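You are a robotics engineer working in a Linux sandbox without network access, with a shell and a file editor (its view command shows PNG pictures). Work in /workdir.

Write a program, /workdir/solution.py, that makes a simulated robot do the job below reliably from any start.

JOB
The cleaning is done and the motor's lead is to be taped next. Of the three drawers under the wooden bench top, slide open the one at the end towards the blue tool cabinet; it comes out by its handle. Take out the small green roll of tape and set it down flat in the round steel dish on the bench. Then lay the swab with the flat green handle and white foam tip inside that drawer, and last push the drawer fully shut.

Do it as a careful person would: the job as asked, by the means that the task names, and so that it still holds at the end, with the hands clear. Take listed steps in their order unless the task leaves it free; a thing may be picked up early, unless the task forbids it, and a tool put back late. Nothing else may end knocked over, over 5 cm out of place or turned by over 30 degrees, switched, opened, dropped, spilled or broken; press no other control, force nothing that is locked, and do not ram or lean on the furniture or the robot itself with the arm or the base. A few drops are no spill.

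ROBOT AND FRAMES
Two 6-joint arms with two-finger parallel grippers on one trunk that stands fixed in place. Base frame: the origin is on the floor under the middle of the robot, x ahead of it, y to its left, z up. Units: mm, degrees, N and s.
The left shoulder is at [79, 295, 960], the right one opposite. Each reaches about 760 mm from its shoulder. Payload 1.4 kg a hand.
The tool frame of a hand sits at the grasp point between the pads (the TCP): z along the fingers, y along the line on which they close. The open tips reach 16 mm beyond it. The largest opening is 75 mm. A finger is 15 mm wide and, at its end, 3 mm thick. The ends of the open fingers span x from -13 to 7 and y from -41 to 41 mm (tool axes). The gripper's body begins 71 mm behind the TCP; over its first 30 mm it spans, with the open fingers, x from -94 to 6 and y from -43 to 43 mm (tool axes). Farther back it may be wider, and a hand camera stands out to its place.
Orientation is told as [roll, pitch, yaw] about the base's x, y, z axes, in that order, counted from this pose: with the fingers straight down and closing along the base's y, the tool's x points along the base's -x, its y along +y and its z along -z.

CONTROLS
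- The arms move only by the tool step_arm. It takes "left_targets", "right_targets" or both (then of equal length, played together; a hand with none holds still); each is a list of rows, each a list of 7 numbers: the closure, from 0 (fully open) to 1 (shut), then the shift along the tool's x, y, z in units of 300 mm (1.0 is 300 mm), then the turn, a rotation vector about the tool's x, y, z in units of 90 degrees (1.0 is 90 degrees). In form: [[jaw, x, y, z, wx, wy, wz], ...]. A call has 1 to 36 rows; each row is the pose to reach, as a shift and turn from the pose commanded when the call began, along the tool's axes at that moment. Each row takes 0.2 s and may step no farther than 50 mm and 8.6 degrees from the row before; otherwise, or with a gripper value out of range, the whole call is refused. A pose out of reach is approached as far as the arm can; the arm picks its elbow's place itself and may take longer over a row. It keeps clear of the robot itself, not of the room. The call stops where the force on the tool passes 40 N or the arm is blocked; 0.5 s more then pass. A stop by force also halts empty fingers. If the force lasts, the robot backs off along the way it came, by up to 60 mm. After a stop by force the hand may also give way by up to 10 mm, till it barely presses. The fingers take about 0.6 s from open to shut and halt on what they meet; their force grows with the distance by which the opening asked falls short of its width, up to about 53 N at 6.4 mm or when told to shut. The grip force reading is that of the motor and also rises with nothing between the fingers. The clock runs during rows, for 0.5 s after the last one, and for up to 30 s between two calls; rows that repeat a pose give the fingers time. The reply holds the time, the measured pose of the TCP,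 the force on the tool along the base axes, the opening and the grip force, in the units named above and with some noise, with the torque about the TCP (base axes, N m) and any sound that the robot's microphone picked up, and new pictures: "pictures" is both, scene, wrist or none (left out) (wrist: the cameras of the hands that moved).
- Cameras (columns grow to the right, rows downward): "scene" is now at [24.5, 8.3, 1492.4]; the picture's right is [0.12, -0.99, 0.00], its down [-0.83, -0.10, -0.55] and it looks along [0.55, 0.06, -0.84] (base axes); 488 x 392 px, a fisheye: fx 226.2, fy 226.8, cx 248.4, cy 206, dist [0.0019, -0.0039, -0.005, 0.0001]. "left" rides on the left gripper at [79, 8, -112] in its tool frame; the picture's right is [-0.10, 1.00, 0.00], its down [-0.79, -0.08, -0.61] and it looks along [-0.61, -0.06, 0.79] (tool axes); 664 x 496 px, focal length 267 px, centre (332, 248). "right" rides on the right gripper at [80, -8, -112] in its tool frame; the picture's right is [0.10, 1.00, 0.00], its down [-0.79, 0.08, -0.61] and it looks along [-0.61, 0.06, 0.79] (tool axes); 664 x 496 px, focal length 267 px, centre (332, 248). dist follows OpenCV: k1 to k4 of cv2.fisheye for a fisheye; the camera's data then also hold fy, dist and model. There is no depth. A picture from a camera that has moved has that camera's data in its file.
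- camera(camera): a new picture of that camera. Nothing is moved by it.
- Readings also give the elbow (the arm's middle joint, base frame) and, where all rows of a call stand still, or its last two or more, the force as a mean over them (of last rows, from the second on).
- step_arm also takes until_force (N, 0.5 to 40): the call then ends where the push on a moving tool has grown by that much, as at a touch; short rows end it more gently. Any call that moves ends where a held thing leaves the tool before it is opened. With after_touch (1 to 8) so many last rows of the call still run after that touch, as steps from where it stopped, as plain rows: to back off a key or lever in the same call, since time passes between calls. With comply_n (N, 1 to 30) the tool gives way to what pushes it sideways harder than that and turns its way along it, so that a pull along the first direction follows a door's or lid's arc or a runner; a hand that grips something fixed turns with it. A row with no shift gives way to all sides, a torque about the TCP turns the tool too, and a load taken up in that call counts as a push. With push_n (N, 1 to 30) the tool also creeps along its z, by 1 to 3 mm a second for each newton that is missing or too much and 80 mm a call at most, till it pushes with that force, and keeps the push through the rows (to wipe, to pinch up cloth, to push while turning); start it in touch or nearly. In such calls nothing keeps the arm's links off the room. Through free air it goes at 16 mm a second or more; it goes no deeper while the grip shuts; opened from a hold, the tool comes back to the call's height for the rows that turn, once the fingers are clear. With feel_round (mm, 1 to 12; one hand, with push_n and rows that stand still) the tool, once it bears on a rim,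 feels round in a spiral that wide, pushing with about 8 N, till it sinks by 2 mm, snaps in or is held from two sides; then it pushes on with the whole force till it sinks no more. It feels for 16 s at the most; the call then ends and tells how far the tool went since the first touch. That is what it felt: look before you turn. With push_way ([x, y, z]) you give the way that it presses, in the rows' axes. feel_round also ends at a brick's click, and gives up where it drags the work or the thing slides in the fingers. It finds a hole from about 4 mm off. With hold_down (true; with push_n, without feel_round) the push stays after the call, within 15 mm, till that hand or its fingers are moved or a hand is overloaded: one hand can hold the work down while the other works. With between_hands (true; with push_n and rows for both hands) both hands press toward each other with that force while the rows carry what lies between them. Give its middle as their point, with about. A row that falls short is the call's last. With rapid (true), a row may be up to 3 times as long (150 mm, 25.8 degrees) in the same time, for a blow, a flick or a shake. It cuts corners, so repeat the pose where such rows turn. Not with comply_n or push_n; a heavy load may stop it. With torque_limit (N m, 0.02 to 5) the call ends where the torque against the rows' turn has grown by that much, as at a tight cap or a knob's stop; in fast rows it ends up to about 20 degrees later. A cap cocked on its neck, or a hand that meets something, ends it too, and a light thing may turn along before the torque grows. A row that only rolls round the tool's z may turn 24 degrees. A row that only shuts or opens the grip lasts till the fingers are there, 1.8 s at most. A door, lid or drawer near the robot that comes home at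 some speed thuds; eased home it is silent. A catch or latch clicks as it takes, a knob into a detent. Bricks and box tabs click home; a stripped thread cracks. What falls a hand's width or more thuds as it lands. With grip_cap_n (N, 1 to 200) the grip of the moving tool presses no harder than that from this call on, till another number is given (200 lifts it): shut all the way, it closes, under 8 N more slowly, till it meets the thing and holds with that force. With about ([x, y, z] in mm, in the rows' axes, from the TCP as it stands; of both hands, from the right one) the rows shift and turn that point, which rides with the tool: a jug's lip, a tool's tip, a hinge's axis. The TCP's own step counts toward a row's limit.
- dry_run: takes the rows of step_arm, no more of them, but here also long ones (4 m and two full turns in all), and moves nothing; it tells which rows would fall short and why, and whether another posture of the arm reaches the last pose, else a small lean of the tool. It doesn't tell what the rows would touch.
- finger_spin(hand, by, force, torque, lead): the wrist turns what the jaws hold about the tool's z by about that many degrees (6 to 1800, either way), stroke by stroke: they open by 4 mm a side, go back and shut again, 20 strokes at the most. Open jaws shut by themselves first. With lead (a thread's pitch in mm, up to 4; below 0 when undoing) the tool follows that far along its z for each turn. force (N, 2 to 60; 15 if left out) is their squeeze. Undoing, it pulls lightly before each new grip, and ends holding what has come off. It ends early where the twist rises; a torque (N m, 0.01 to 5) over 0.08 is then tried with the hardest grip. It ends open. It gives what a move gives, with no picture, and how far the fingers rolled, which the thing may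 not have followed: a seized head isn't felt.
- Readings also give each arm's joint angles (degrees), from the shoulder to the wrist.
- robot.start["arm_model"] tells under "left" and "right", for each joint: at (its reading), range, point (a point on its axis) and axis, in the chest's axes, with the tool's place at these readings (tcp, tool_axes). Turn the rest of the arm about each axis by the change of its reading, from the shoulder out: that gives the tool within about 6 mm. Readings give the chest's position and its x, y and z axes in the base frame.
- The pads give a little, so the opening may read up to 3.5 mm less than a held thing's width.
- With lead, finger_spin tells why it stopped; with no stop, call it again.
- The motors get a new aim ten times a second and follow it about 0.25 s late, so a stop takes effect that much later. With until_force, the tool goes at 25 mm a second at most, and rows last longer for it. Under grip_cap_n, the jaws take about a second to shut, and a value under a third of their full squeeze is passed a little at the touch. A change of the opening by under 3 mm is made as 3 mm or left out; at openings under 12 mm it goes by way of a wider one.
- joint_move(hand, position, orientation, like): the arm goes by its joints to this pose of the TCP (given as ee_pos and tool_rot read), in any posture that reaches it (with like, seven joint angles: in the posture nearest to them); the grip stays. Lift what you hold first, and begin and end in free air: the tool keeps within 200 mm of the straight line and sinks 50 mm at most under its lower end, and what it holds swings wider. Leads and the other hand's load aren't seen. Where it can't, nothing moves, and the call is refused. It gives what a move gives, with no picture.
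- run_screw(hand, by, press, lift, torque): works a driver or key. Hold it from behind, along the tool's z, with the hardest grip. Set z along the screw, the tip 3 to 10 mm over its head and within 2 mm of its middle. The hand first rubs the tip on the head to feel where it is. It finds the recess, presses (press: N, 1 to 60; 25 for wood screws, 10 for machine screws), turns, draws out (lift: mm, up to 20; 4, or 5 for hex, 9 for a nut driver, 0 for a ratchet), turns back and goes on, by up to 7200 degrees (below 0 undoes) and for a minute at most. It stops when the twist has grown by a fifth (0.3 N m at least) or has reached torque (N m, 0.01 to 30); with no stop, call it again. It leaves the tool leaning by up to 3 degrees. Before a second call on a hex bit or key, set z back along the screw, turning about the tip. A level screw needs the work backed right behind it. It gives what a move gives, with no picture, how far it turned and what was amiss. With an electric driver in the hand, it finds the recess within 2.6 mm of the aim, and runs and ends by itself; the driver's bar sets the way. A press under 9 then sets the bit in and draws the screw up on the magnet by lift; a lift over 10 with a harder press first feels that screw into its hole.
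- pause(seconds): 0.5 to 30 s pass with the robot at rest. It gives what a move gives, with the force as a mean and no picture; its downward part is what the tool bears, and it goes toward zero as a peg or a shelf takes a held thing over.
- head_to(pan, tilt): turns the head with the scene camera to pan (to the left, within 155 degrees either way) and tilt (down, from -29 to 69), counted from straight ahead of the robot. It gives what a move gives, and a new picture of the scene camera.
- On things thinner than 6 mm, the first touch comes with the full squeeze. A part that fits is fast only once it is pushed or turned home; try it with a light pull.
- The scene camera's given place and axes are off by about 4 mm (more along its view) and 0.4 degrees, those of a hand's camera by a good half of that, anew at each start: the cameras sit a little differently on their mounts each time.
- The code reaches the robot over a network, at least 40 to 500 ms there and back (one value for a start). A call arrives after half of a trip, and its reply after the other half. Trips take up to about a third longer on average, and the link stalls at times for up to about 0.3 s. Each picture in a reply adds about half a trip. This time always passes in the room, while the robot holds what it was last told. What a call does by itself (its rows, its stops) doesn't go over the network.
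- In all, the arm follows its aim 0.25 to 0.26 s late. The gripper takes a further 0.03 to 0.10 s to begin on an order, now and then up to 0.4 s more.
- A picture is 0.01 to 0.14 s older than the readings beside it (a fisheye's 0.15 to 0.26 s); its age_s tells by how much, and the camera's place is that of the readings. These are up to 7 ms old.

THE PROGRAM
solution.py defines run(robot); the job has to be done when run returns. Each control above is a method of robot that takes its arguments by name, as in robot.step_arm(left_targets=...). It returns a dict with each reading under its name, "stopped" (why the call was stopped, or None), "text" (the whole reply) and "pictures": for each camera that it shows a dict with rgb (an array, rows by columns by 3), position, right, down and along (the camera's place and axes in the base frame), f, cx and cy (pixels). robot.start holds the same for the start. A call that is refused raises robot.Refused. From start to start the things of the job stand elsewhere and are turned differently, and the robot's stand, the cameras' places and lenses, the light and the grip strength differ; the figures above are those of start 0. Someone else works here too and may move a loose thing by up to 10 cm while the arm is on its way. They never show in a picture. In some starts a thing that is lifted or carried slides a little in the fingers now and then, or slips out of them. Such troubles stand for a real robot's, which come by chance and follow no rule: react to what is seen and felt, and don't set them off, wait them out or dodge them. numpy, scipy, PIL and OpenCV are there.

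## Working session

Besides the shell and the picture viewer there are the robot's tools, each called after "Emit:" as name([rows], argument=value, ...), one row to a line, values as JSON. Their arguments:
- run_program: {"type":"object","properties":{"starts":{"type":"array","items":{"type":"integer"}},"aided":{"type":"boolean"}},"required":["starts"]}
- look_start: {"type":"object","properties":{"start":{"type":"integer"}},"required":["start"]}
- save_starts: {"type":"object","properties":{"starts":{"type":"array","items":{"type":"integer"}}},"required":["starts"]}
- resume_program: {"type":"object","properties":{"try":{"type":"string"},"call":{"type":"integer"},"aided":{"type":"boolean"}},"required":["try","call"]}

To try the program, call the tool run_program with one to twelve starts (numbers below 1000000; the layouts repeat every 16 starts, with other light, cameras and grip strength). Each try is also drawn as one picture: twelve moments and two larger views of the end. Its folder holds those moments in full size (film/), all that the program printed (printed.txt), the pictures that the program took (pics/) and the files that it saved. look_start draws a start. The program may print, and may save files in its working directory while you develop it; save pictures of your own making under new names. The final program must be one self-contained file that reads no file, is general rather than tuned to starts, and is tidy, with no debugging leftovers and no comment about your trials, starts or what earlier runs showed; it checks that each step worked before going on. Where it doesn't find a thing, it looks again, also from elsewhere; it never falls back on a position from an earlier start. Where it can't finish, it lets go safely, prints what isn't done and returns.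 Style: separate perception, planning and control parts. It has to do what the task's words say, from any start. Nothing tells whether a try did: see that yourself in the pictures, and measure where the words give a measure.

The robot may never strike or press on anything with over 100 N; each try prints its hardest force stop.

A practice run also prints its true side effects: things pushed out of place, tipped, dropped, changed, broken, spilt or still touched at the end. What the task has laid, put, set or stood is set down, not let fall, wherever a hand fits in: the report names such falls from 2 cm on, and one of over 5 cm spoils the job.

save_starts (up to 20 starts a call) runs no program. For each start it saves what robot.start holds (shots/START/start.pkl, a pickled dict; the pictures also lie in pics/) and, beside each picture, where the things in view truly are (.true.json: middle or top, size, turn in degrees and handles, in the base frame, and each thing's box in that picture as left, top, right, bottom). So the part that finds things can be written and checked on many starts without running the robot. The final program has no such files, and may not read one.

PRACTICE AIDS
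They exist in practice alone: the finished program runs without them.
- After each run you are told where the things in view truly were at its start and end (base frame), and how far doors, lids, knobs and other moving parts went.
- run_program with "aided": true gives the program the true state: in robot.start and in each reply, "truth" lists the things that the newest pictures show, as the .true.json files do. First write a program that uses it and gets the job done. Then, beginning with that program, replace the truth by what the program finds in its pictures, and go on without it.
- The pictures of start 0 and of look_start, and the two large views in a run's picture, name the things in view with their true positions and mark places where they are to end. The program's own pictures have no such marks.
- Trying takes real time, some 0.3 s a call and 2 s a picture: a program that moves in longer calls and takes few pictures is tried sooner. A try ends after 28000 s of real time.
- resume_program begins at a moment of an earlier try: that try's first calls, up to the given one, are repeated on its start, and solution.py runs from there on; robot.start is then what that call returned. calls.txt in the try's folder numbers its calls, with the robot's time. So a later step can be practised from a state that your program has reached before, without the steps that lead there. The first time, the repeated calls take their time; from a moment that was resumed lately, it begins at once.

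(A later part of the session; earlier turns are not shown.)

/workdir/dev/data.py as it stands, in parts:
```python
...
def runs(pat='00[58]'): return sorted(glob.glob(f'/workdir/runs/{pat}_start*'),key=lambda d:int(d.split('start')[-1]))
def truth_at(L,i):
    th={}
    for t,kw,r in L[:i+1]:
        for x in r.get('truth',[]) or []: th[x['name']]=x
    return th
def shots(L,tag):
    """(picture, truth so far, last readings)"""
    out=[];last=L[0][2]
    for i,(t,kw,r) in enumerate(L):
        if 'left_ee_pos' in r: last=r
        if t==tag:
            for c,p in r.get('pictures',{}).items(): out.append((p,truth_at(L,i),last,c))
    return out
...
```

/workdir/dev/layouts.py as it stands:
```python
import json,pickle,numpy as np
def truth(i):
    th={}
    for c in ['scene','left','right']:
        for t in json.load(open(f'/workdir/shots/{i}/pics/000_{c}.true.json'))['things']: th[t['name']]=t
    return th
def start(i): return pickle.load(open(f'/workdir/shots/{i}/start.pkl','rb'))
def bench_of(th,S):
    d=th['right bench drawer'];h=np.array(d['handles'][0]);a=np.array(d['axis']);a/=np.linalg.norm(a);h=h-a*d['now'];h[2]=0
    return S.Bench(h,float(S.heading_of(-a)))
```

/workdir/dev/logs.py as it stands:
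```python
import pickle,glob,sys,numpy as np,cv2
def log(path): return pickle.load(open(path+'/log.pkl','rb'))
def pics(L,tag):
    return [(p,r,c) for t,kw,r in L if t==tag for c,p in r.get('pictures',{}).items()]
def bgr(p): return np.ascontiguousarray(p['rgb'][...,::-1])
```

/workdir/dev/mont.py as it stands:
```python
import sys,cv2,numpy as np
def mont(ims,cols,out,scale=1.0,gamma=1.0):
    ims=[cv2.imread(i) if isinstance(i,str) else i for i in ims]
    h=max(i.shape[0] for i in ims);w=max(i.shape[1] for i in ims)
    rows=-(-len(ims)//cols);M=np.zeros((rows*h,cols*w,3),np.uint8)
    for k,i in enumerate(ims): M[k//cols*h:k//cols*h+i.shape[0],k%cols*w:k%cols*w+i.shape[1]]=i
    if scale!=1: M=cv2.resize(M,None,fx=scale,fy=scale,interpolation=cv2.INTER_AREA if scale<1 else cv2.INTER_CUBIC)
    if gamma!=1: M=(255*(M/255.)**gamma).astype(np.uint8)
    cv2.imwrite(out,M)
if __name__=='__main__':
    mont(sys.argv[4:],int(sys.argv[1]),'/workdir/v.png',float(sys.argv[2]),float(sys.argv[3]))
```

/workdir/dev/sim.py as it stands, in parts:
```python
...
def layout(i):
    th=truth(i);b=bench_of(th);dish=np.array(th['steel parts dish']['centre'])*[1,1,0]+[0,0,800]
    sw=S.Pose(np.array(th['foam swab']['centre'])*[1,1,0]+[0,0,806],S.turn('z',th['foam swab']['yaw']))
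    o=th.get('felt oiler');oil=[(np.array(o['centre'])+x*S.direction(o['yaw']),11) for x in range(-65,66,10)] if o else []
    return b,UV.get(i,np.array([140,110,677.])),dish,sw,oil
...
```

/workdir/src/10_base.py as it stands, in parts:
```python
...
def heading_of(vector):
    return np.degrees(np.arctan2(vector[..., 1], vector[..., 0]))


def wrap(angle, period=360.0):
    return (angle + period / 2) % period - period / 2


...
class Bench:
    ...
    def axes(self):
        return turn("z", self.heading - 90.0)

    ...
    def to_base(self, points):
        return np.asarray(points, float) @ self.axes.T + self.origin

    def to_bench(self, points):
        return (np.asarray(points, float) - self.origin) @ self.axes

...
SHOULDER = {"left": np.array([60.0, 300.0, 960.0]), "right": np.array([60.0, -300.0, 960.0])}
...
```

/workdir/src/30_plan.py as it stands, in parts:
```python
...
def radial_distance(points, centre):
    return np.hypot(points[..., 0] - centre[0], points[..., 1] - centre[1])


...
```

```bash
cd /workdir; cat src/30_plan.py; cat src/50_control.py
```

```text
# ======================================================================================
# Planning: clearances and paths
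# ======================================================================================

def box_distance(points, low, high):
    low, high = np.asarray(low, float), np.asarray(high, float)
    excess = np.abs(points - (low + high) / 2) - (high - low) / 2
    return np.linalg.norm(np.maximum(excess, 0), axis=-1) + np.minimum(excess.max(-1), 0)


def column_distance(sideways, above):
    """Distance to an upright body, from the distances to its side and to its top."""
    return (np.hypot(np.maximum(sideways, 0), np.maximum(above, 0))
            + np.minimum(np.maximum(sideways, above), 0))


def radial_distance(points, centre):
    return np.hypot(points[..., 0] - centre[0], points[..., 1] - centre[1])


@dataclass(frozen=True)
class World:
    """What an arm has to keep clear of."""
    postures: dict
    bench: Bench = None
    opened: float = 0.0
    clutter: tuple = ()
    dish: np.ndarray = None

    def furniture_distance(self, points, working=False):
        """Distance to the bench and its drawers. What works may touch the handle and the surfaces."""
        sink = 30.0 if working else 0.0
        local = self.bench.to_bench(points)
        left, right = self.bench.span
        front = DRAWER_FRONT - self.opened
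        back = BENCH_EDGE + BENCH_DEPTH
        boxes = [([left, BENCH_EDGE, BENCH_UNDERSIDE], [right, back, BENCH_TOP - sink]),
                 ([left + 20, DRAWER_FRONT, 0], [right - 20, back, BENCH_UNDERSIDE]),
                 ([left, BENCH_CLEAR_DEPTH, 0], [right, back, 1300])]
        bars = [(-self.bench.end * DRAWER_PITCH * k, 0.0) for k in (1, 2)]
        bars += [] if working else [(0.0, -self.opened)]
        boxes += [([u - HANDLE_HALF - 6, v - 6, HANDLE_Z - 6],
                   [u + HANDLE_HALF + 6, v + DRAWER_FRONT, HANDLE_Z + 6]) for u, v in bars]
        if self.opened > 0:
            outer, inner, low = DRAWER_HALF, DRAWER_INNER_HALF, DRAWER_BOTTOM
            boxes += [([-outer, front, low], [outer, front + DRAWER_PANEL, DRAWER_RIM]),
                      ([-outer, front, low], [-inner, DRAWER_FRONT, DRAWER_RIM]),
                      ([inner, front, low], [outer, DRAWER_FRONT, DRAWER_RIM]),
                      ([-outer, front, low], [outer, DRAWER_FRONT, DRAWER_FLOOR - sink])]
        return np.min([box_distance(local, *box) for box in boxes], 0)

    def things_distance(self, points):
        distance = np.full(points.shape[:-1], np.inf)
        for patch in self.clutter:
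            distance = np.minimum(distance, patch.distance(points))
        if self.dish is not None:
            rise = np.clip((points[..., 2] - BENCH_TOP) / DISH_HEIGHT, 0, 1)
            wall = DISH_FLOOR_RADIUS + rise * (DISH_RADIUS - DISH_FLOOR_RADIUS)
            distance = np.minimum(distance, column_distance(
                np.abs(radial_distance(points, self.dish) - wall) - 1,
                points[..., 2] - BENCH_TOP - DISH_HEIGHT))
        return distance

    def robot_distance(self, side, points):
        """Distance to the trunk and to the other arm."""
        other = SIDES[side == "left"]
        distances = [box_distance(points, *PLATE),
                     radial_distance(points, MAST_AT) - MAST_RADIUS,
                     column_distance(radial_distance(points, (0, 0)) - STAND_RADIUS,
                                     points[..., 2] - PLATE[0][2])]
        distances += [column_distance(radial_distance(points, base) - 50.0,
                                      np.abs(points[..., 2] - 930.0) - 70.0)
                      for base in SHOULDER.values()]
        centres, radii = body_balls(other, self.postures[other])
        large = radii > 4.0
        centres, radii = centres[large], np.maximum(radii[large], 20.0)
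        squares = ((points**2).sum(-1)[..., None] - 2 * points @ centres.T + (centres**2).sum(-1))
        distances.append((np.sqrt(np.maximum(squares, 0)) - radii - 10.0).min(-1))
        return np.min(distances, 0)

    def clearances(self, side, postures, opening=FULL_OPENING, load=None, working=False):
        """Least distances of the arm, of the fingers and of a held thing to anything else."""
        joints, positions, axes = arm_frames(side, postures)
        links, link_radii = arm_balls(joints)
        hand, hand_radii = place_balls(hand_balls(side), positions, axes)
        body = np.concatenate([links[:, 3:], hand], 1)
        body_radii = np.concatenate([link_radii[3:], hand_radii])
        far, far_radii = body[:, 10:], body_radii[10:]
        to_upper_arm = (np.linalg.norm(far[:, :, None] - links[:, None, :6], axis=-1)
                        - far_radii[:, None] - link_radii[:6]).min((1, 2))

        def least(points, radii, may_touch):
            distance = np.minimum(self.robot_distance(side, points), self.things_distance(points))
            if self.bench is not None:
                distance = np.minimum(distance, self.furniture_distance(points, may_touch))
            return (distance - radii).min(1)

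        arm = np.minimum(least(body, body_radii, False), to_upper_arm)
        fingers = least(*place_balls(finger_balls(opening), positions, axes), working)
        held = np.full(len(arm), np.inf)
        if load is not None:
            held = least(*place_balls(load, positions, axes), working)
        return arm, fingers, held


@dataclass(frozen=True)
class Router:
    """Finds clear ways for one arm."""
    world: World
    side: str
    opening: float = FULL_OPENING
    load: np.ndarray = None
    margin: float = 25.0

    def clearance(self, postures):
        return np.min(self.world.clearances(self.side, postures, self.opening, self.load), 0)

    @staticmethod
    def between(start, end):
        count = int(np.abs(end - start).max() / 2.0) + 2
        return np.linspace(start, end, count)

    def is_clear(self, path, ends):
        """Whether a path keeps the margin; next to its ends it may be as tight as they are."""
        needed = np.full(len(path), self.margin)
        for posture, room in ends:
            away = np.abs(path - posture).max(1)
            needed = np.minimum(needed, room - 3.0 + 0.5 * away)
        return bool(np.all(self.clearance(path) >= needed))

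    def straight(self, poses):
        """Postures along straight lines through poses, or None where one is out of reach."""
        parts = []
        for start, end in zip(poses, poses[1:]):
            distance, angle = start.gap(end)
            count = int(max(distance / 10.0, angle / 2.0)) + 2
            postures, room = solve_postures(self.side, *start.towards(end, np.linspace(0, 1, count)))
            if room[1:-1].min(initial=9.0) < min(3.0, *room[[0, -1]]) - 0.5 or np.abs(np.diff(postures, axis=0)).max() > 20:
                return None
            parts.append(postures)
        return np.vstack(parts)

    def route(self, start, goal):
        """A path of postures: straight for the tool if it can be, else a detour."""
        ends = [(posture, self.clearance(posture)[0]) for posture in (start, goal)]
        first, last = pose_at(self.side, start), pose_at(self.side, goal)
        level = max(first.position[2], last.position[2])
        for lift in (None, 0.0, 50.0, 120.0):
            raised = [] if lift is None else [
                pose.shifted(UP * (level + lift - pose.position[2])) for pose in (first, last)]
            path = self.straight([first, *raised, last])
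            if path is not None and self.is_clear(path, ends):
                return path
            corners = [start, *(posture_for(self.side, pose) for pose in raised), goal]
            corners = np.clip(corners, POSTURE_MIN, POSTURE_MAX)
            path = np.vstack([self.between(a, b) for a, b in zip(corners, corners[1:])])
            if self.is_clear(path, ends):
                return path
        return self.detour(start, goal, ends)

    def detour(self, start, goal, ends):
        """Grows a tree from each end until they meet, then cuts the corners."""
        random = np.random.default_rng(0)
        low = np.maximum(np.minimum(start, goal) - 50, POSTURE_MIN + 4)
        high = np.minimum(np.maximum(start, goal) + 50, POSTURE_MAX - 4)
        low[2] = max(low[2], 25.0)
        trees = [[[start]], [[goal]]]

        def nearest(tree, posture):
            return min(tree, key=lambda branch: np.linalg.norm(branch[-1] - posture))

        def joins(a, b):
            return self.is_clear(self.between(a, b), ends)

        for count in range(900):
            grown, other = trees[count % 2], trees[1 - count % 2]
            aim = random.uniform(low, high)
            branch = nearest(grown, aim)
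            step = branch[-1] + unit(aim - branch[-1]) * random.uniform(8.0, 45.0)
            step = np.clip(step, low, high)
            if not joins(branch[-1], step):
                continue
            grown.append(branch + [step])
            opposite = nearest(other, step)
            if joins(step, opposite[-1]):
                corners = branch + [step] + opposite[::-1]
                return self.shortened(corners[::-1] if count % 2 else corners, joins, random)
        return None

    def shortened(self, corners, joins, random):
        path = np.vstack([self.between(a, b) for a, b in zip(corners, corners[1:])])
        for _ in range(60):
            i, j = np.sort(random.integers(0, len(path), 2))
            if j - i > 2 and joins(path[i], path[j]):
                path = np.vstack([path[:i], self.between(path[i], path[j]), path[j + 1:]])
        return path


# ======================================================================================
# Planning: the drawer
# ======================================================================================

HANDLE_OPENING, HANDLE_DEPTH, HANDLE_BACK_OFF, HANDLE_LOOK = 44.0, 4.0, 38.0, 70.0


@dataclass(frozen=True)
class HandleGrip:
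    side: str
    axes: np.ndarray
    travel: float

    def pose(self, bench, opened):
        return Pose(bench.handle(opened) + HANDLE_DEPTH * self.axes[:, 2], self.axes)


def plan_handle_grips(world, travels):
    """Grips on the handle that can pull it out and let go of it, the best first."""
    bench = world.bench
    choices = np.array(list(product(range(35, 80, 5), (-90, 90), range(-50, 51, 10))), float)
    tilt, roll, swing = choices.T
    axes = tool_axes(bench.heading, tilt) @ turn("z", roll) @ turn("y", swing)
    along_bar = axes @ CAMERA_AXIS @ bench.axes[:, 0]
    ranked = []
    for side, travel in product(SIDES, travels):
        corners = bench.to_base([[u, DRAWER_FRONT - travel, 0] for u in (-DRAWER_HALF, DRAWER_HALF)])
        if radial_distance(np.linspace(*corners, 9), (0, 0)).min() < STAND_RADIUS + 40:
            continue
        score = np.full(len(axes), np.inf)
        stations = [(share * travel, 0.0) for share in (0, 0.25, 0.5, 0.75, 1)]
        for opened, back in stations + [(0.0, HANDLE_LOOK), (travel, HANDLE_BACK_OFF)]:
            positions = bench.handle(opened) + (HANDLE_DEPTH - back) * axes[:, :, 2]
            postures, room = solve_postures(side, positions, axes)
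            live = (room > 6.0) & (score > 0)
            score[~live] = -1.0
            if live.any():
                arm, fingers, _ = replace(world, opened=opened).clearances(
                    side, postures[live], HANDLE_OPENING, working=True)
                score[live] = np.min([score[live], room[live], arm - 14.0, 6.0 * fingers], 0)
        merit = (np.minimum(score, 20.0) - 0.1 * np.abs(swing) - 0.3 * np.abs(tilt - 60)
                 - 20.0 * along_bar**2 + 0.25 * travel)
        ranked += [(merit[k], HandleGrip(side, axes[k], travel)) for k in np.flatnonzero(score > 0)]
    return [grip for _, grip in sorted(ranked, key=lambda entry: -entry[0])]



# ======================================================================================
# Planning: taking things and setting them down
# ======================================================================================
# The tool comes straight down on a place, with its fingers closing on a level line. A
# thing keeps its angle to the tool, so it is set down at about the tilt it was taken at.

TILTS = np.arange(-40.0, 61.0, 5.0)
HEADINGS = np.arange(0.0, 360.0, 15.0)
HOVERS = (50.0, 70.0, 90.0, 110.0, 130.0)


@dataclass(frozen=True)
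class Station:
    """Where an arm takes a thing or sets it down, and the height to look from before."""
    side: str
    tool: Pose
    place: np.ndarray
    hover: float


class Stations:
    """The cost of working at each of some places and headings, by arm and by tilt."""

    def __init__(self, world, thing, places, headings, costs=0.0, marks=None, margin=None):
        """marks are to be seen from above the place; margin is wanted round a held thing."""
        self.world, self.thing, self.marks, self.margin = world, thing, marks, margin
        self.places = np.broadcast_to(places, (len(headings), 3))
        self.headings = headings
        self.axes = tool_axes(headings[:, None], TILTS)
        self.positions = self.places[:, None] - self.axes @ thing.gripped_at
        fingers = finger_balls(thing.opening)
        lowest = (self.axes[..., 2, :] @ fingers[:, :3].T - fingers[:, 3]).min(-1) + self.positions[..., 2]
        self.positions[..., 2] += np.maximum(self.places[:, 2:] - thing.rest + 1.0 - lowest, 0)
        rated = [self.rate(side) for side in SIDES]
        self.cost = np.array([cost for cost, _ in rated]) + np.reshape(costs, (-1, 1))
        self.hover = np.array([hover for _, hover in rated])
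        self.cost[..., TILTS < thing.least_tilt] = np.inf

    def rate(self, side):
        positions, axes = self.positions.reshape(-1, 3), self.axes.reshape(-1, 3, 3)
        postures, room = solve_postures(side, positions, axes)
        cost = (0.5 * np.maximum(18 - room, 0) + 0.08 * np.abs(np.tile(TILTS, len(self.places)))
                + 0.015 * np.abs(postures[:, 4:]).sum(1))
        hover = np.zeros(len(cost))
        live = np.flatnonzero(room > 4.0)
        for height in (0.0, 25.0, *HOVERS):
            if not len(live):
                break
            postures, room = solve_postures(side, positions[live] + height * UP, axes[live])
            arm, fingers, _ = self.world.clearances(side, postures, self.thing.opening, working=height < 50)
            held = self.held_clearance(live, height)
            clear = (room > 2.0) & (arm > 2.0) & (fingers > -3.0) & (held > -3.0)
            if height == 0:
                cost[live] += (0.6 * np.maximum(22 - arm, 0) + 1.5 * np.maximum(10 - fingers, 0)
                               + np.maximum((self.margin or 0.0) - held, 0))
            if height == 25 and self.margin is None:
                cost[live] += 25.0 * np.maximum(0.9 - self.share_seen(live, height), 0)
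            ready = clear & (height >= 50) & (np.min([arm, fingers, held], 0) > 22.0)
            ready[ready] = self.share_seen(live[ready], height) >= (0.8 if self.margin is None else 0.5)
            hover[live[ready]] = height
            live = live[clear & ~ready]
        shape = self.positions.shape[:2]
        return np.where(hover > 0, cost + 0.02 * hover, np.inf).reshape(shape), hover.reshape(shape)

    def spread(self, points, indices):
        """Points of the thing at the places of these tool poses."""
        place = indices // len(TILTS)
        return self.places[place, None] + points @ np.swapaxes(turn("z", self.headings[place]), 1, 2)

    def held_clearance(self, indices, height):
        if self.margin is None:
            return np.full(len(indices), np.inf)
        points = self.spread(self.thing.balls[:, :3], indices) + height * UP
        distance = np.minimum(self.world.furniture_distance(points, height < 50),
                              self.world.things_distance(points))
        return (distance - self.thing.balls[:, 3]).min(1)

    def share_seen(self, indices, height):
        """How much of the marks the hand's camera sees past the furniture and the hand's load."""
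        if self.marks is None or not len(indices):
            return np.ones(len(indices))
        axes = self.axes.reshape(-1, 3, 3)[indices]
        camera = (self.positions.reshape(-1, 3)[indices] + height * UP + axes @ CAMERA_AT)[:, None]
        sight = self.spread(self.marks, indices) - camera
        local = sight @ axes
        angle = np.degrees(np.arctan2(-local[..., 0], local[..., 2]))
        seen = (angle > -2.0) & (angle < (50.0 if self.margin is None else 21.0))
        at_rim = np.clip((DRAWER_RIM - camera[..., 2]) / np.minimum(sight[..., 2], -1.0), 0, 1)
        u, v, z = np.moveaxis(self.world.bench.to_bench(camera + at_rim[..., None] * sight), -1, 0)
        past_walls = ((np.abs(u) < DRAWER_INNER_HALF) & (v < BENCH_EDGE)
                      & (v > DRAWER_FRONT + DRAWER_PANEL - self.world.opened))
        return (seen & (past_walls | (z > BENCH_TOP))).mean(1)

    def station(self, side, place, tilt):
        return Station(SIDES[side], Pose(self.positions[place, tilt], self.axes[place, tilt]),
                       self.places[place], self.hover[side, place, tilt])


def slant_costs(thing):
    """By the tool's tilt at taking and at setting down."""
    slant = np.abs(TILTS[:, None] - TILTS)
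    return np.where(slant <= thing.most_slant, 10.0 * (slant / thing.most_slant)**2, np.inf)


def pair_up(thing, takes, sets, places=slice(None)):
    """The cost of the cheapest way from one set of stations to another, and its two stations."""
    allowed = np.full(sets.cost.shape, np.inf)
    allowed[:, places] = sets.cost[:, places]
    total = takes.cost.min(1)[:, :, None] + slant_costs(thing) + allowed.min(1)[:, None, :]
    side, first, second = np.unravel_index(total.argmin(), total.shape)
    return (total.min(), takes.station(side, takes.cost[side, :, first].argmin(), first),
            sets.station(side, allowed[side, :, second].argmin(), second))


def taking_stations(world, thing, pose):
    headings = HEADINGS if thing.is_round else heading_of(pose.axes[:, 0]) + np.array([0.0, 180.0])
    return Stations(world, thing, pose.position, headings, marks=thing.marks)


def dish_stations(world):
    """In the middle of the dish if it can be, else nearer to the robot or a little higher."""
    options = np.array(list(product((0.0, 6.0, 12.0), (0.0, 5.0, 10.0), HEADINGS)))
    nearer, higher, headings = options.T
    shoulder = min(SHOULDER.values(), key=lambda base: radial_distance(base, world.dish))
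    places = (world.dish + np.outer(nearer, direction(heading_of(shoulder - world.dish)))
              + np.outer(DISH_FLOOR + TAPE.rest + higher, UP))
    rim = circle(DISH_RADIUS, DISH_HEIGHT - DISH_FLOOR - TAPE.rest, 16)
    return Stations(world, TAPE, places, headings, 0.4 * nearer + 1.2 * higher, rim, margin=5.0)


def drawer_stations(world, thing):
    """On the freest parts of the drawer's floor."""
    front = DRAWER_FRONT + DRAWER_PANEL - world.opened
    options = np.array(list(product(np.arange(-160.0, 161.0, 20.0), np.arange(front + 25, -30.0, 15.0),
                                    HEADINGS[HEADINGS < 180])))
    places = world.bench.to_base(np.c_[options[:, :2], np.full(len(options), DRAWER_FLOOR + thing.rest)])
    headings = options[:, 2] + world.bench.heading
    points = places[:, None] + thing.balls[:, :3] @ np.swapaxes(turn("z", headings), 1, 2)
    free = np.minimum(world.furniture_distance(points, True), world.things_distance(points)).min(1)
    free = np.minimum(free, 32.0) + np.random.default_rng(0).uniform(0, 6, len(free))
    best = np.argsort(-free)[:120]
    return Stations(world, thing, np.tile(places[best], (2, 1)),
                    np.concatenate([headings[best], headings[best] + 180]), margin=26.0)


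def resting_places(world, thing, clutter):
    """Free places on the bench top, those nearest to both arms first."""
    left, right = world.bench.span
    u, v = np.meshgrid(np.arange(left + 75, right - 74, 45.0), np.arange(BENCH_EDGE + 60, 340.0, 45.0))
    places = world.bench.to_base(np.dstack([u, v, np.full(u.shape, BENCH_TOP + thing.rest)])).reshape(-1, 3)
    free = (world.things_distance(places - 10 * UP) > 60.0) & (clutter.sideways(places) > 60.0)
    far = np.max([radial_distance(places, base) for base in SHOULDER.values()], 0)
    return places[free][np.argsort(far[free])[:24]]


def plan_move(world, thing, pose, goal, clutter):
    """Where to take a thing and where to set it down, and whether that is its goal.

    If no single grip does well, it is set down on the bench, for another grip or the other arm.
    """
    takes = taking_stations(world, thing, pose)
    cost, take, put = pair_up(thing, takes, goal)
    places = resting_places(world, thing, clutter)
    if cost > 30.0 and len(places) and np.isfinite([takes.cost.min(), goal.cost.min()]).all():
        count = len(HEADINGS)
        rests = Stations(world, thing, np.repeat(places, count, 0), np.tile(HEADINGS, len(places)), margin=25.0)
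        onward = (slant_costs(thing) + goal.cost.min(1)[:, None, :]).min(2)
        inward = (takes.cost.min(1)[:, :, None] + slant_costs(thing)).min(1)
        lie = np.arange(len(places) * count)
        lie = lie // count if thing.is_round else lie // count * count + lie % (count // 2)
        legs = [ndimage.minimum((rests.cost + other[:, None]).min((0, 2)), lie, np.unique(lie))
                for other in (inward, onward)]
        total = legs[0] + legs[1]
        if total.min() + 8.0 < cost:
            return (*pair_up(thing, takes, rests, lie == np.unique(lie)[total.argmin()])[1:], False)
    if not np.isfinite(cost):
        raise Setback(f"no arm can bring the {thing.name} to its place")
    return take, put, True

# ======================================================================================
# Control
# ======================================================================================

PARKED = {"left": np.array([100.0, 8.0, 92.0, 76.0, 0.0, 0.0]),
          "right": np.array([-100.0, 8.0, 92.0, 76.0, 0.0, 0.0])}

JOINT_LAG = np.array([0.3, 0.55, 0.5, 0.35, 0.25, 0.3])


class Arm:
    """One arm: turns poses into rows and keeps track of what it was told and where it is."""

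    def __init__(self, robot, side):
        self.robot, self.side = robot, side
        self.reply = robot.start
        self.command = self.pose
        self.opening_asked = FULL_OPENING

    def reading(self, name):
        return self.reply[f"{self.side}_{name}"]

    @property
    def pose(self):
        angles = Rotation.from_euler("xyz", self.reading("tool_rot"), degrees=True)
        return Pose(np.array(self.reading("ee_pos")), angles.as_matrix() @ FINGERS_DOWN)

    @property
    def posture(self):
        return posture_for(self.side, self.pose)

    def rows(self, poses):
        closure = float(np.clip(1 - self.opening_asked / FULL_OPENING, 0, 1))
        back = self.command.axes.T
        return [[closure, *map(float, back @ (pose.position - self.command.position) / 300.0),
                 *map(float, rotation_vector(back @ pose.axes) / 90.0)] for pose in poses]

    def send(self, poses, **options):
        """One call through these poses. Returns whether it ran to its end."""
        options.setdefault("pictures", "none")
        self.reply = self.robot.step_arm(**{f"{self.side}_targets": self.rows(poses)}, **options)
        whole = not self.reply["stopped"] and "out of reach" not in self.reply["text"]
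        self.command = poses[-1] if whole else self.pose
        return whole

    def follow(self, poses, **options):
        """Goes through poses, a row each, in as few calls as may be."""
        while poses:
            count = min(36, len(poses))
            while count > 1 and max(self.command.gap(pose)[1] for pose in poses[:count]) > 150:
                count -= 1
            if not self.send(poses[:count], **options):
                return False
            poses = poses[count:]
        return True

    def slide(self, goal, step=20.0, **options):
        """Moves the command on a straight line."""
        distance, angle = self.command.gap(goal)
        count = int(max(distance / step, angle / 6.0)) + 1
        line = self.command.towards(goal, np.arange(1, count + 1) / count)
        return self.follow([Pose(*pair) for pair in zip(*line)], **options)

    def travel(self, path, step=36.0):
        """Follows a path of postures, starting and ending gently."""
        path = np.vstack([posture_for(self.side, self.command), path[1:]])
        _, positions, axes = arm_frames(self.side, path)
        shifts = np.linalg.norm(np.diff(positions, axis=0), axis=1) / step
        turns = np.linalg.norm(rotation_vector(np.swapaxes(axes[:-1], 1, 2) @ axes[1:]), axis=1)
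        swings = np.abs(np.diff(path, axis=0)).max(1)
        progress = np.append(0, np.cumsum(np.max([shifts, turns / 7.5, swings / 9.0], 0) + 1e-9))
        paces = np.ones(int(progress[-1]) + 3)
        paces[[0, -1]] = 0.4
        marks = np.cumsum(paces) / paces.sum() * progress[-1]
        rows = np.stack([np.interp(marks, progress, joint) for joint in path.T], 1)
        _, positions, axes = arm_frames(self.side, rows)
        return self.follow([Pose(*pair) for pair in zip(positions, axes)])

    def lead(self, aim):
        """The command that brings each joint to its aim, against the joint's friction."""
        now, commanded = self.posture, posture_for(self.side, self.command)
        sense = np.sign(aim - now)
        push = sense * np.clip(sense * (commanded - now), JOINT_LAG, 3.0 * JOINT_LAG)
        return np.where(np.abs(aim - now) > 0.08, aim + push, commanded)

    def reach(self, goal, step=15.0, within=1.5, height_within=4.0, tries=5):
        """Goes straight to a pose nearby and corrects until the arm reads it."""
        aim = posture_for(self.side, goal)
        for _ in range(tries):
            miss = goal.position - self.pose.position
            if np.hypot(*miss[:2]) < within and abs(miss[2]) < height_within:
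                return True
            if not self.slide(pose_at(self.side, self.lead(aim)), step):
                return False
        return self.pose.gap(goal)[0] < 3 * height_within

    def set_opening(self, opening, rows=2, **options):
        self.opening_asked = opening
        self.send([self.command] * rows, **options)
```

```bash
cd /workdir/dev; cat build.sh; echo ------; cat spy.py; echo ------; cat survey.py; echo ------; cat data.py; echo ------; cat sim.py; echo -----; cat p1.py; echo -----; cat p2.py
```

```text
#!/bin/bash
# usage: build.sh [extra dev file]
cd /workdir; cat src/*.py $@ > solution.py; cat src/*.py > dev/sol.py
------

import pickle as _pickle, time as _time
_dbg=open('dbg.txt','w')
def dbg(*a):
    print(*a,file=_dbg,flush=True)
class Spy:
    """dev only: logs calls and keeps pictures"""
    def __init__(s, robot, hide=False):
        s._r=robot; s.start=robot.start; s.Refused=robot.Refused; s.log=[('start',{},robot.start)]; s.n=0; s.tag=''; s.truth={}
        s._t(robot.start)
    def _t(s,r):
        for t in r.get('truth',[]) or []: s.truth[t['name']]=t
    def __getattr__(s,name):
        f=getattr(s._r,name)
        def call(**kw):
            r=f(**kw); s.n+=1; s._t(r)
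            if name=='step_arm':
                sd='left' if 'left_targets' in kw else 'right'
                ex={k:v for k,v in kw.items() if not k.endswith('targets') and v!='none'}
                note=[l for l in r['text'].split('\n') if ':' not in l or len(l.split(':')[0])>24 and 'joints allow' not in l or l.startswith(('sound','heard'))]
                dbg(f"#{s.n} t={r['time_s']} {sd[0]} n={len(kw[sd+'_targets'])} p={r[sd+'_ee_pos']} F={r[sd+'_wrist_force']} o={r[sd+'_opening']} g={r[sd+'_finger_force']}",ex or '',r['stopped'] or '',note or '')
            elif name=='pause': dbg(f"#{s.n} pause t={r['time_s']}",r['left_ee_pos'],r['left_wrist_force'],r['right_ee_pos'],r['right_wrist_force'])
            else: dbg(f"#{s.n} {name} {({k:v for k,v in kw.items() if not k.endswith('targets')})}", r['text'][:200] if name=='dry_run' else '')
            s.log.append((s.tag or name,dict(kw,n=s.n),r))
            return r
        return call
    def save(s):
        _pickle.dump(s.log,open('log.pkl','wb'))
------

def run(robot):
    robot=Spy(robot)
    try: survey(robot)
    finally: robot.save()
def survey(robot):
    np.set_printoptions(precision=1,suppress=True)
    arms={s:Arm(robot,s) for s in SIDES}
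    d=robot.truth['right bench drawer'];h=np.array(d['handles'][0]);a=unit(d['axis']);h[2]=0
    bench=Bench(h,float(heading_of(-a)));st=dict(opened=0.0)
    def world(): return World({s:arms[s].posture for s in SIDES},bench,st['opened'])
    def go(side,q,opening=75):
        A=arms[side];p=Router(world(),side,opening).route(A.posture,q)
        if p is None: raise Setback('no route')
        if not A.travel(p): raise Setback('travel')
    for s in sorted(SIDES,key=lambda s:-abs(arms[s].posture[0]-PARKED[s][0])*0): go(s,PARKED[s])
    robot.tag='survey'
    for pan in (-75,0,75): robot.head_to(pan=pan,tilt=45)
    robot.tag='handle_scene'
    robot.head_to(pan=float(heading_of(h)),tilt=52)
    g=plan_handle_grips(world(),(300,270))[0];A=arms[g.side]
    A.opening_asked=44
    pre=g.pose(bench,0).backed(45)
    go(g.side,posture_for(g.side,pre),44);A.reach(pre)
    robot.tag='handle_pre';robot.camera(camera=g.side)
    A.reach(g.pose(bench,0))
    robot.tag='handle_at';robot.camera(camera=g.side)
    A.set_opening(0,rows=4)
    p0=A.pose.position
    A.slide(A.command.shifted(-bench.inward*g.travel),step=15)
    st['opened']=float((p0-A.pose.position)@bench.inward);dbg('opened',st)
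    A.set_opening(44,rows=3)
    A.slide(A.command.backed(45),step=15)
    go(g.side,PARKED[g.side],44)
    robot.tag='drawer_scene'
    robot.head_to(pan=float(heading_of(bench.handle(150))),tilt=58)
    dbg('TRUTH',robot.truth)
    for name in ('insulating tape','steel parts dish','foam swab'):
        c=np.array(robot.truth[name]['centre']);best=None
        for side in SIDES:
            for tilt in range(0,61,10):
                for off in (0,-25,25,-50,50,-80,80):
                    hd=heading_of(c-SHOULDER[side])+off
                    if name=='foam swab': hd=hd+wrap(robot.truth[name]['yaw']-hd,180)
                    R=tool_axes(hd,tilt);P=Pose(c+UP*(50 if 'dish' in name else 40),R).backed(20)
                    q,room=solve_postures(side,P.position,R)
                    cl=Router(world(),side).clearance(q)[0]
                    if room[0]>6 and cl>15:
                        cost=tilt+abs(off)*.1
                        if best is None or cost<best[0]: best=(cost,side,q[0],P)
        if best is None: dbg('no view',name);continue
        _,side,q,P=best;A=arms[side];A.opening_asked=75
        for s in SIDES:
            if s!=side and np.abs(arms[s].posture-PARKED[s]).max()>10: go(s,PARKED[s])
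        go(side,q);A.reach(P)
        robot.tag='view '+name;robot.camera(camera=side)
        dbg('VIEW',name,side,best[0])
------
import sys;sys.path.insert(0,'/workdir/dev')
import glob,numpy as np,cv2
from logs import *
from mont import mont
import sol as S
from scipy.spatial.transform import Rotation
np.set_printoptions(precision=1,suppress=True,linewidth=200)
def runs(pat='00[58]'): return sorted(glob.glob(f'/workdir/runs/{pat}_start*'),key=lambda d:int(d.split('start')[-1]))
def truth_at(L,i):
    th={}
    for t,kw,r in L[:i+1]:
        for x in r.get('truth',[]) or []: th[x['name']]=x
    return th
def shots(L,tag):
    """(picture, truth so far, last readings)"""
    out=[];last=L[0][2]
    for i,(t,kw,r) in enumerate(L):
        if 'left_ee_pos' in r: last=r
        if t==tag:
            for c,p in r.get('pictures',{}).items(): out.append((p,truth_at(L,i),last,c))
    return out
def pose(r,side): return S.Pose(np.array(r[side+'_ee_pos']),Rotation.from_euler('xyz',r[side+'_tool_rot'],degrees=True).as_matrix()@S.FINGERS_DOWN)
def bench_of(th):
    d=th['right bench drawer'];h=np.array(d['handles'][0]);a=np.array(d['axis']);a/=np.linalg.norm(a);h=h-a*d['now'];h[2]=0
    return S.Bench(h,float(S.heading_of(-a)))
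------
from data import *
from layouts import truth
from dataclasses import replace
import time,pickle
def fake(b,us,vs,z,discs,height):
    top=S.TopView([],b,us,vs,z);m=np.zeros(top.u.shape,bool)
    for c,r in discs: m|=S.radial_distance(top.points,c)<r
    return S.Clutter(top,m,height)
def tape_uv():
    out={}
    for d in runs():
        L=log(d);th=truth_at(L,len(L))
        if 'insulating tape' in th:
            b=bench_of(th);out[int(d.split('start')[-1])%16]=b.to_bench(th['insulating tape']['centre'])+[0,th['right bench drawer']['now'],0]
    return out
try: UV=pickle.load(open('/workdir/dev/uv.pkl','rb'))
except Exception: UV=tape_uv();pickle.dump(UV,open('/workdir/dev/uv.pkl','wb'))
def desc(st):
    q,room=S.solve_postures(st.side,st.tool.position,st.tool.axes);z=st.tool.axes[:,2];y=st.tool.axes[:,1];hd=S.heading_of(y)-90
    return f"{st.side[0]} t{np.degrees(np.arctan2(z@S.direction(hd),-z[2])):.0f} r{S.radial_distance(st.place,S.SHOULDER[st.side]):.0f} roll{q[0,5]:.0f} room{room[0]:.0f} hov{st.hover:.0f}"
def worlds(b,opened,dish,other):
    cb=fake(b,b.span,(20,560),805,[(b.to_base([u,313,0]),14) for u in range(-440,-320,10)]+[(b.to_base([100,500,0]),115)]+other,832)
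    cd=fake(b,(-196,196),(54-opened,60),675,[(b.to_base([-102,138-opened,0]),60),(b.to_base([99,257-opened,0]),62),(b.to_base([-71,278-opened,0]),45)],722)
    return S.World(S.PARKED,b,opened,(cb,cd),dish),cb
def trial(b,tape,dish,swab,oiler,travels=(310,290,270,250,230),verbose=True):
    gs=S.plan_handle_grips(S.World(S.PARKED,b),travels)
    if not gs: return 'NO HANDLE'
    g=gs[0];opened=g.travel-6;out=f"{g.side[0]}{g.travel}"
    for thing,P in ((S.TAPE,S.Pose(b.to_base(tape-[0,opened,0]),np.eye(3))),(S.SWAB,swab)):
        other=oiler+([(swab.place([x,0,0]),12) for x in range(-60,61,10)] if thing is S.TAPE else [])
        W,cb=worlds(b,opened,dish,other);t0=time.time()
        goal=S.dish_stations(W) if thing is S.TAPE else S.drawer_stations(W,thing)
        out+=f"\n    {thing.name}:"
        for k in range(3):
            try: take,put,final=S.plan_move(W,thing,P,goal,cb)
            except S.Setback as e: out+=f" FAIL take {S.taking_stations(W,thing,P).cost.min():.0f} goal {goal.cost.min():.0f}";break
            out+=f" [{desc(take)} > {desc(put)}]"
            if final: out+=f" c{S.pair_up(thing,S.taking_stations(W,thing,P),goal)[0]:.0f}";break
            out+=f" c{S.taking_stations(W,thing,P).cost.min():.0f}"
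            P=S.Pose(put.place,S.turn('z',S.heading_of(put.tool.axes[:,1])-90))
        out+=f" {time.time()-t0:.0f}s"
    return out
def layout(i):
    th=truth(i);b=bench_of(th);dish=np.array(th['steel parts dish']['centre'])*[1,1,0]+[0,0,800]
    sw=S.Pose(np.array(th['foam swab']['centre'])*[1,1,0]+[0,0,806],S.turn('z',th['foam swab']['yaw']))
    o=th.get('felt oiler');oil=[(np.array(o['centre'])+x*S.direction(o['yaw']),11) for x in range(-65,66,10)] if o else []
    return b,UV.get(i,np.array([140,110,677.])),dish,sw,oil
if __name__=='__main__':
    for i in map(int,sys.argv[1:]): print(i,trial(*layout(i)),flush=True)
-----
from data import *
import time
ims=[];ims2=[]
for d in runs():
    L=log(d);sv=shots(L,'survey');th=sv[0][1];tb=bench_of(sv[-1][1]);th=sv[-1][1]
    cast=S.colour_cast([x[0] for x in sv]);post=lambda r:{s:S.posture_for(s,pose(r,s)) for s in S.SIDES}
    t0=time.time();V=[S.scene_view(x[0],cast,post(x[2])) for x in sv]
    b0=S.find_bench(V);cab=S.find_cabinet(V,b0);b=S.sharpen_bench(V,S.bench_towards(b0,cab));t1=time.time()
    hs=shots(L,'handle_scene')[0];V2=[S.scene_view(hs[0],cast,post(hs[2]))]
    b2=S.sharpen_bench(V2,b)
    dish=S.find_dish(V2,b);m,sw=S.find_swab(S.bench_top_view(V2,b,4));t2=time.time()
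    e=lambda P,n:(P.position-th[n]['centre'])[:2]@tb.axes[:2,:2] if P else None
    out=f"{d[-2:]} coarse {tb.to_bench(b0.origin)[:2]} {S.wrap(b0.heading-tb.heading):.0f} fine {tb.to_bench(b.origin)[:2]} {S.wrap(b.heading-tb.heading):.1f} again {tb.to_bench(b2.origin)[:2]} {S.wrap(b2.heading-tb.heading):.1f} cab {tb.to_bench(cab)[:2].round()} dish {e(dish,'steel parts dish')} swab {m:.2f} {e(sw.shifted(sw.axes[:,0]*14),'foam swab')} {S.wrap(S.heading_of(sw.axes[:,0])-th['foam swab']['yaw']):.0f} notape {S.find_tape(S.bench_top_view(V2,b,19))[0]:.2f}"
    C=S.bench_clutter(V2,b)
    def pic(C):
        im=np.nan_to_num(np.exp(C.top_view.light));im=cv2.cvtColor(np.uint8(np.clip(im/np.percentile(im,95)*220,0,255)),cv2.COLOR_GRAY2BGR);im[C.covered,2]=255;return im[::-1]
    ims.append(pic(C))
    sh=shots(L,'drawer_scene')
    if sh:
        p,th,r,_=sh[0];o=th['right bench drawer']['now'];V3=[S.scene_view(p,cast,post(r))]
        m,T=S.find_tape(S.drawer_top_view(V3,b,o,19));out+=f" tape {m:.2f} {e(T,'insulating tape')} noswab {S.find_swab(S.drawer_top_view(V3,b,o,4))[0]:.2f}"
        ims2.append(pic(S.drawer_clutter(V3,b,o)))
    print(out,f'{t1-t0:.1f} {t2-t1:.1f}')
mont(ims,4,'/workdir/v.png',0.8);mont(ims2,7,'/workdir/v2.png',1.5)
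-----
from data import *
import time,sys
which=sys.argv[1];W,H=(240,640) if which in("handle","at") else (440,440);ims=[]
def draw(p,view,outline,P,G):
    im=(255*(bgr(p)/255.)**.7).astype(np.uint8);im[~np.isfinite(view.colours[...,0])]//=2
    px=view.project(P.place(outline(view,P)[0]));c=px.mean(0)
    im=cv2.resize(im,None,fx=2,fy=2)
    for x in px: cv2.circle(im,tuple(np.int32(x*2+1)),1,(0,0,255),-1)
    M=np.float32([[1,0,-c[0]*2+W/2],[0,1,-c[1]*2+H/2]]);return cv2.warpAffine(im,M,(W,H))
for d in runs():
    L=log(d);tag={'handle':'handle_pre','at':'handle_at','tape':'view insulating tape','dish':'view steel parts dish','swab':'view foam swab'}[which]
    sh=shots(L,tag)
    if not sh: continue
    p,th,r,side=sh[0];T=pose(r,side);view=S.hand_view(p,T,r[side+'_opening']);b=bench_of(th);sp=(0,)
    if which in('handle','at'): G=S.Pose(b.handle(0),b.axes);o=S.handle_outline;sp=(-6,-3,0,3,6)
    if which=='tape': G=S.Pose(np.array(th['insulating tape']['centre']),np.eye(3));o=S.tape_outline
    if which=='dish': G=S.Pose(np.array(th['steel parts dish']['centre'])*[1,1,0]+[0,0,800],np.eye(3));o=S.dish_outline
    if which=='swab':
        R=S.turn('z',th['foam swab']['yaw']);G=S.Pose(np.array(th['foam swab']['centre'])*[1,1,0]+[0,0,804]-14*R[:,0],R);o=S.swab_outline;sp=(-8,-4,0,4,8)
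    t0=time.time();P,q=S.fit_outline(view,o,G,spins=sp);t1=time.time()
    rng=np.random.default_rng(0);sc=[S.fit_outline(view,o,G.shifted(rng.normal(size=3)*[10,10,5]),spins=sp)[0].position-P.position for _ in range(4)]
    print(d[-2:],side[0],'tilt',round(np.degrees(np.arccos(-T.axes[2,2]))),'r',round(S.radial_distance(T.position,S.SHOULDER[side])),f'q {q:.2f}','d',P.position-G.position,'tool',(P.position-G.position)@T.axes,'rot',S.rotation_vector(P.axes@G.axes.T)@T.axes,'scatter',np.abs(np.array(sc)@T.axes).max(0),f'{t1-t0:.1f}s')
    ims.append(draw(p,view,o,P,G))
mont(ims,2200//W,'/workdir/v.png',0.7)
```

View /workdir/start0/pics/000_scene.png

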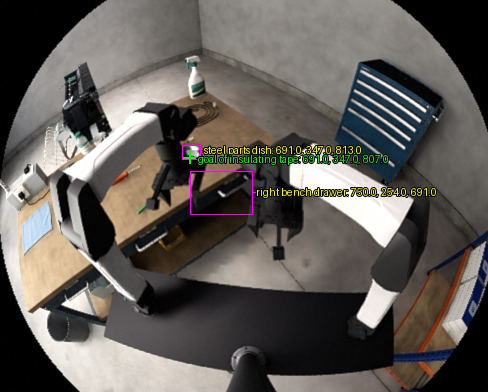

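```bash
cd /workdir/dev; cat > t7.py <<'E'
from sim import *
for i in range(16):
    b,tape,dish,sw,oil=layout(i)
    r=lambda p:[round(S.radial_distance(p,S.SHOULDER[s])) for s in S.SIDES]
    print(i,'H',b.origin[:2],round(b.heading),'tape',tape[:2],r(b.to_base(tape-[0,290,0])),'dish',dish[:2],b.to_bench(dish)[:2],r(dish),'swab',sw.position[:2],b.to_bench(sw.position)[:2],r(sw.position),round(S.heading_of(sw.axes[:,0])),[round(S.wrap(S.heading_of(sw.axes[:,0])-S.heading_of(sw.position-S.SHOULDER[s]),180)) for s in S.SIDES])
E
python3 t7.py; cat /workdir/shots/0/pics/000_scene.true.json | head -60
```

```text
0 H [617. 121.] 45 tape [ 54.4 129.4] [585, 552] dish [691. 347.] [-107.5  212.1] [633, 904] swab [439. 443.] [-353.6  101.8] [405, 834] -30 [-51, 87]
1 H [474. 231.] -45 tape [ 47.4 145. ] [278, 661] dish [709.  69.] [-51.6 280.7] [689, 747] swab [416.  -4.] [207.2 125.2] [468, 463] -179 [41, -39]
2 H [545.  19.] -45 tape [ 62.2 149.9] [410, 507] dish [660. -36.] [-42.4 120.2] [688, 656] swab [ 565. -174.] [122.3 150.6] [693, 520] 41 [84, 27]
3 H [582.  15.] 45 tape [ 80.6 127.3] [651, 485] dish [651. 396.] [-220.6  318.2] [599, 913] swab [430. 235.] [-263.    48.1] [376, 650] 114 [-56, 59]
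4 H [617. 121.] 45 tape [ 74.2 140.7] [606, 568] dish [744. 482.] [-165.5  345.1] [708, 1039] swab [708. 209.] [  2.1 126.6] [654, 824] 34 [42, -4]
5 H [474.  90.] -45 tape [140. 110.] [261, 458] dish [ 668. -143.] [ 27.6 301.9] [752, 628] swab [ 466. -181.] [197.3 186. ] [629, 423] -129 [-79, 35]
6 H [501. 422.] 90 tape [ 33. 104.] [478, 716] dish [206. 627.] [-295.  205.] [358, 938] swab [307. 497.] [-194.   75.] [316, 834] 11 [-28, -62]
7 H [688.  50.] 45 tape [103.9 118.1] [731, 600] dish [693. 356.] [-212.8  219.9] [635, 912] swab [574. 417.] [-340.1  178.9] [527, 882] -123 [44, 3]
8 H [545. -52.] -45 tape [114.6 111.7] [414, 404] dish [ 775. -199.] [-58.7 266.6] [872, 722] swab [ 515. -188.] [117.4  75. ] [667, 469] -83 [-36, 83]
9 H [688. -91.] 45 tape [ 29.7 142.8] [751, 551] dish [725. 167.] [-156.3  208.6] [678, 813] swab [525. 237.] [-347.2  116.7] [469, 710] 153 [-19, -76]
10 H [617. 121.] 45 tape [137.2 138.6] [668, 588] dish [713. 496.] [-197.3  333. ] [682, 1030] swab [611. 389.] [-193.7  185.3] [558, 882] -66 [-75, 63]
11 H [545.  19.] -45 tape [157.  111.7] [364, 416] dish [ 690. -147.] [ 14.8 219.9] [772, 648] swab [627. -17.] [-32.5  83.4] [650, 634] -133 [76, 20]
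12 H [545.  90.] -45 tape [125.9 117.4] [326, 504] dish [ 680. -141.] [ 67.9 258.8] [761, 640] swab [ 528. -110.] [153.4 129.4] [622, 505] -138 [83, 20]
13 H [474.  90.] -45 tape [140. 110.] [261, 458] dish [ 630. -128.] [ 43.8 264.5] [713, 595] swab [ 451. -119.] [164.  131.5] [573, 431] -101 [-54, 54]
14 H [545.  19.] -45 tape [120.9  89.8] [342, 455] dish [ 714. -151.] [  0.7 239.7] [794, 671] swab [ 540. -130.] [108.9 101.8] [644, 509] 46 [88, 26]
15 H [474.  19.] -45 tape [140. 110.] [315, 395] dish [ 758. -107.] [-111.7  289.9] [808, 724] swab [548. -90.] [ 24.7 129.4] [625, 531] -120 [-81, 37]
{"time_s": 0.0, "things": [{"name": "right bench drawer", "centre": [750.0, 254.0, 691.0], "handles": [[617.0, 121.0, 705.0]], "moves": "slides", "axis": [-0.71, -0.71, 0.0], "now": 0.0, "shut_open": [0.0, 330.0], "box": [190, 171, 252, 214]}, {"name": "steel parts dish", "centre": [691.0, 347.0, 813.0], "size": [112.0, 109.0, 27.0], "yaw": 125.0, "tilt": 0, "foot_top_z": [800.0, 827.0], "box": [182, 145, 200, 159]}, {"name": "foam swab", "centre": [439.0, 443.0, 806.0], "size": [125.0, 20.0, 14.0], "yaw": -30.0, "tilt": 1, "foot_top_z": [798.0, 815.0]}]}
```

```bash
cd /workdir/dev; cat > t8.py <<'E'
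from data import *
ims=[]
for d in runs():
    n=int(d.split('start')[-1]);L=log(d)
    a=truth_at(L,4);z=truth_at(L,len(L))
    for k in ('steel parts dish','foam swab'):
        if k in a and np.abs(np.array(a[k]['centre'])-z[k]['centre']).max()>3: print(n,k,a[k]['centre'],z[k]['centre'],[[round(S.radial_distance(np.array(x[k]['centre']),S.SHOULDER[s])) for s in S.SIDES] for x in (a,z)])
    sh=shots(L,'view insulating tape')
    if sh and n in (16,19,23,25,18,24): ims.append((255*(bgr(sh[0][0])/255.)**.6).astype(np.uint8))
    if n==23: print(list(z))
mont(ims,3,'/workdir/v.png',0.8)
E
python3 t8.py
```

```text
18 steel parts dish [660.0, -36.0, 813.0] [684.0, -131.0, 813.0] [[688, 656], [758, 646]]
['right bench drawer', 'steel parts dish', 'foam swab', 'middle bench drawer', 'left bench drawer', 'felt oiler', 'right bench drawer inside', 'insulating tape', 'duct tape', 'masking tape', 'tape measure', 'star screwdriver', 'dusting brush', 'motor lead plug', 'motor pulley', 'carriage motor', 'tension spring', 'motor lead', 'new magenta ink cartridge', 'new cyan ink cartridge', 'new yellow ink cartridge', 'sponge']
25 steel parts dish [725.0, 167.0, 813.0] [720.0, 249.0, 813.0] [[678, 813], [662, 858]]
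```

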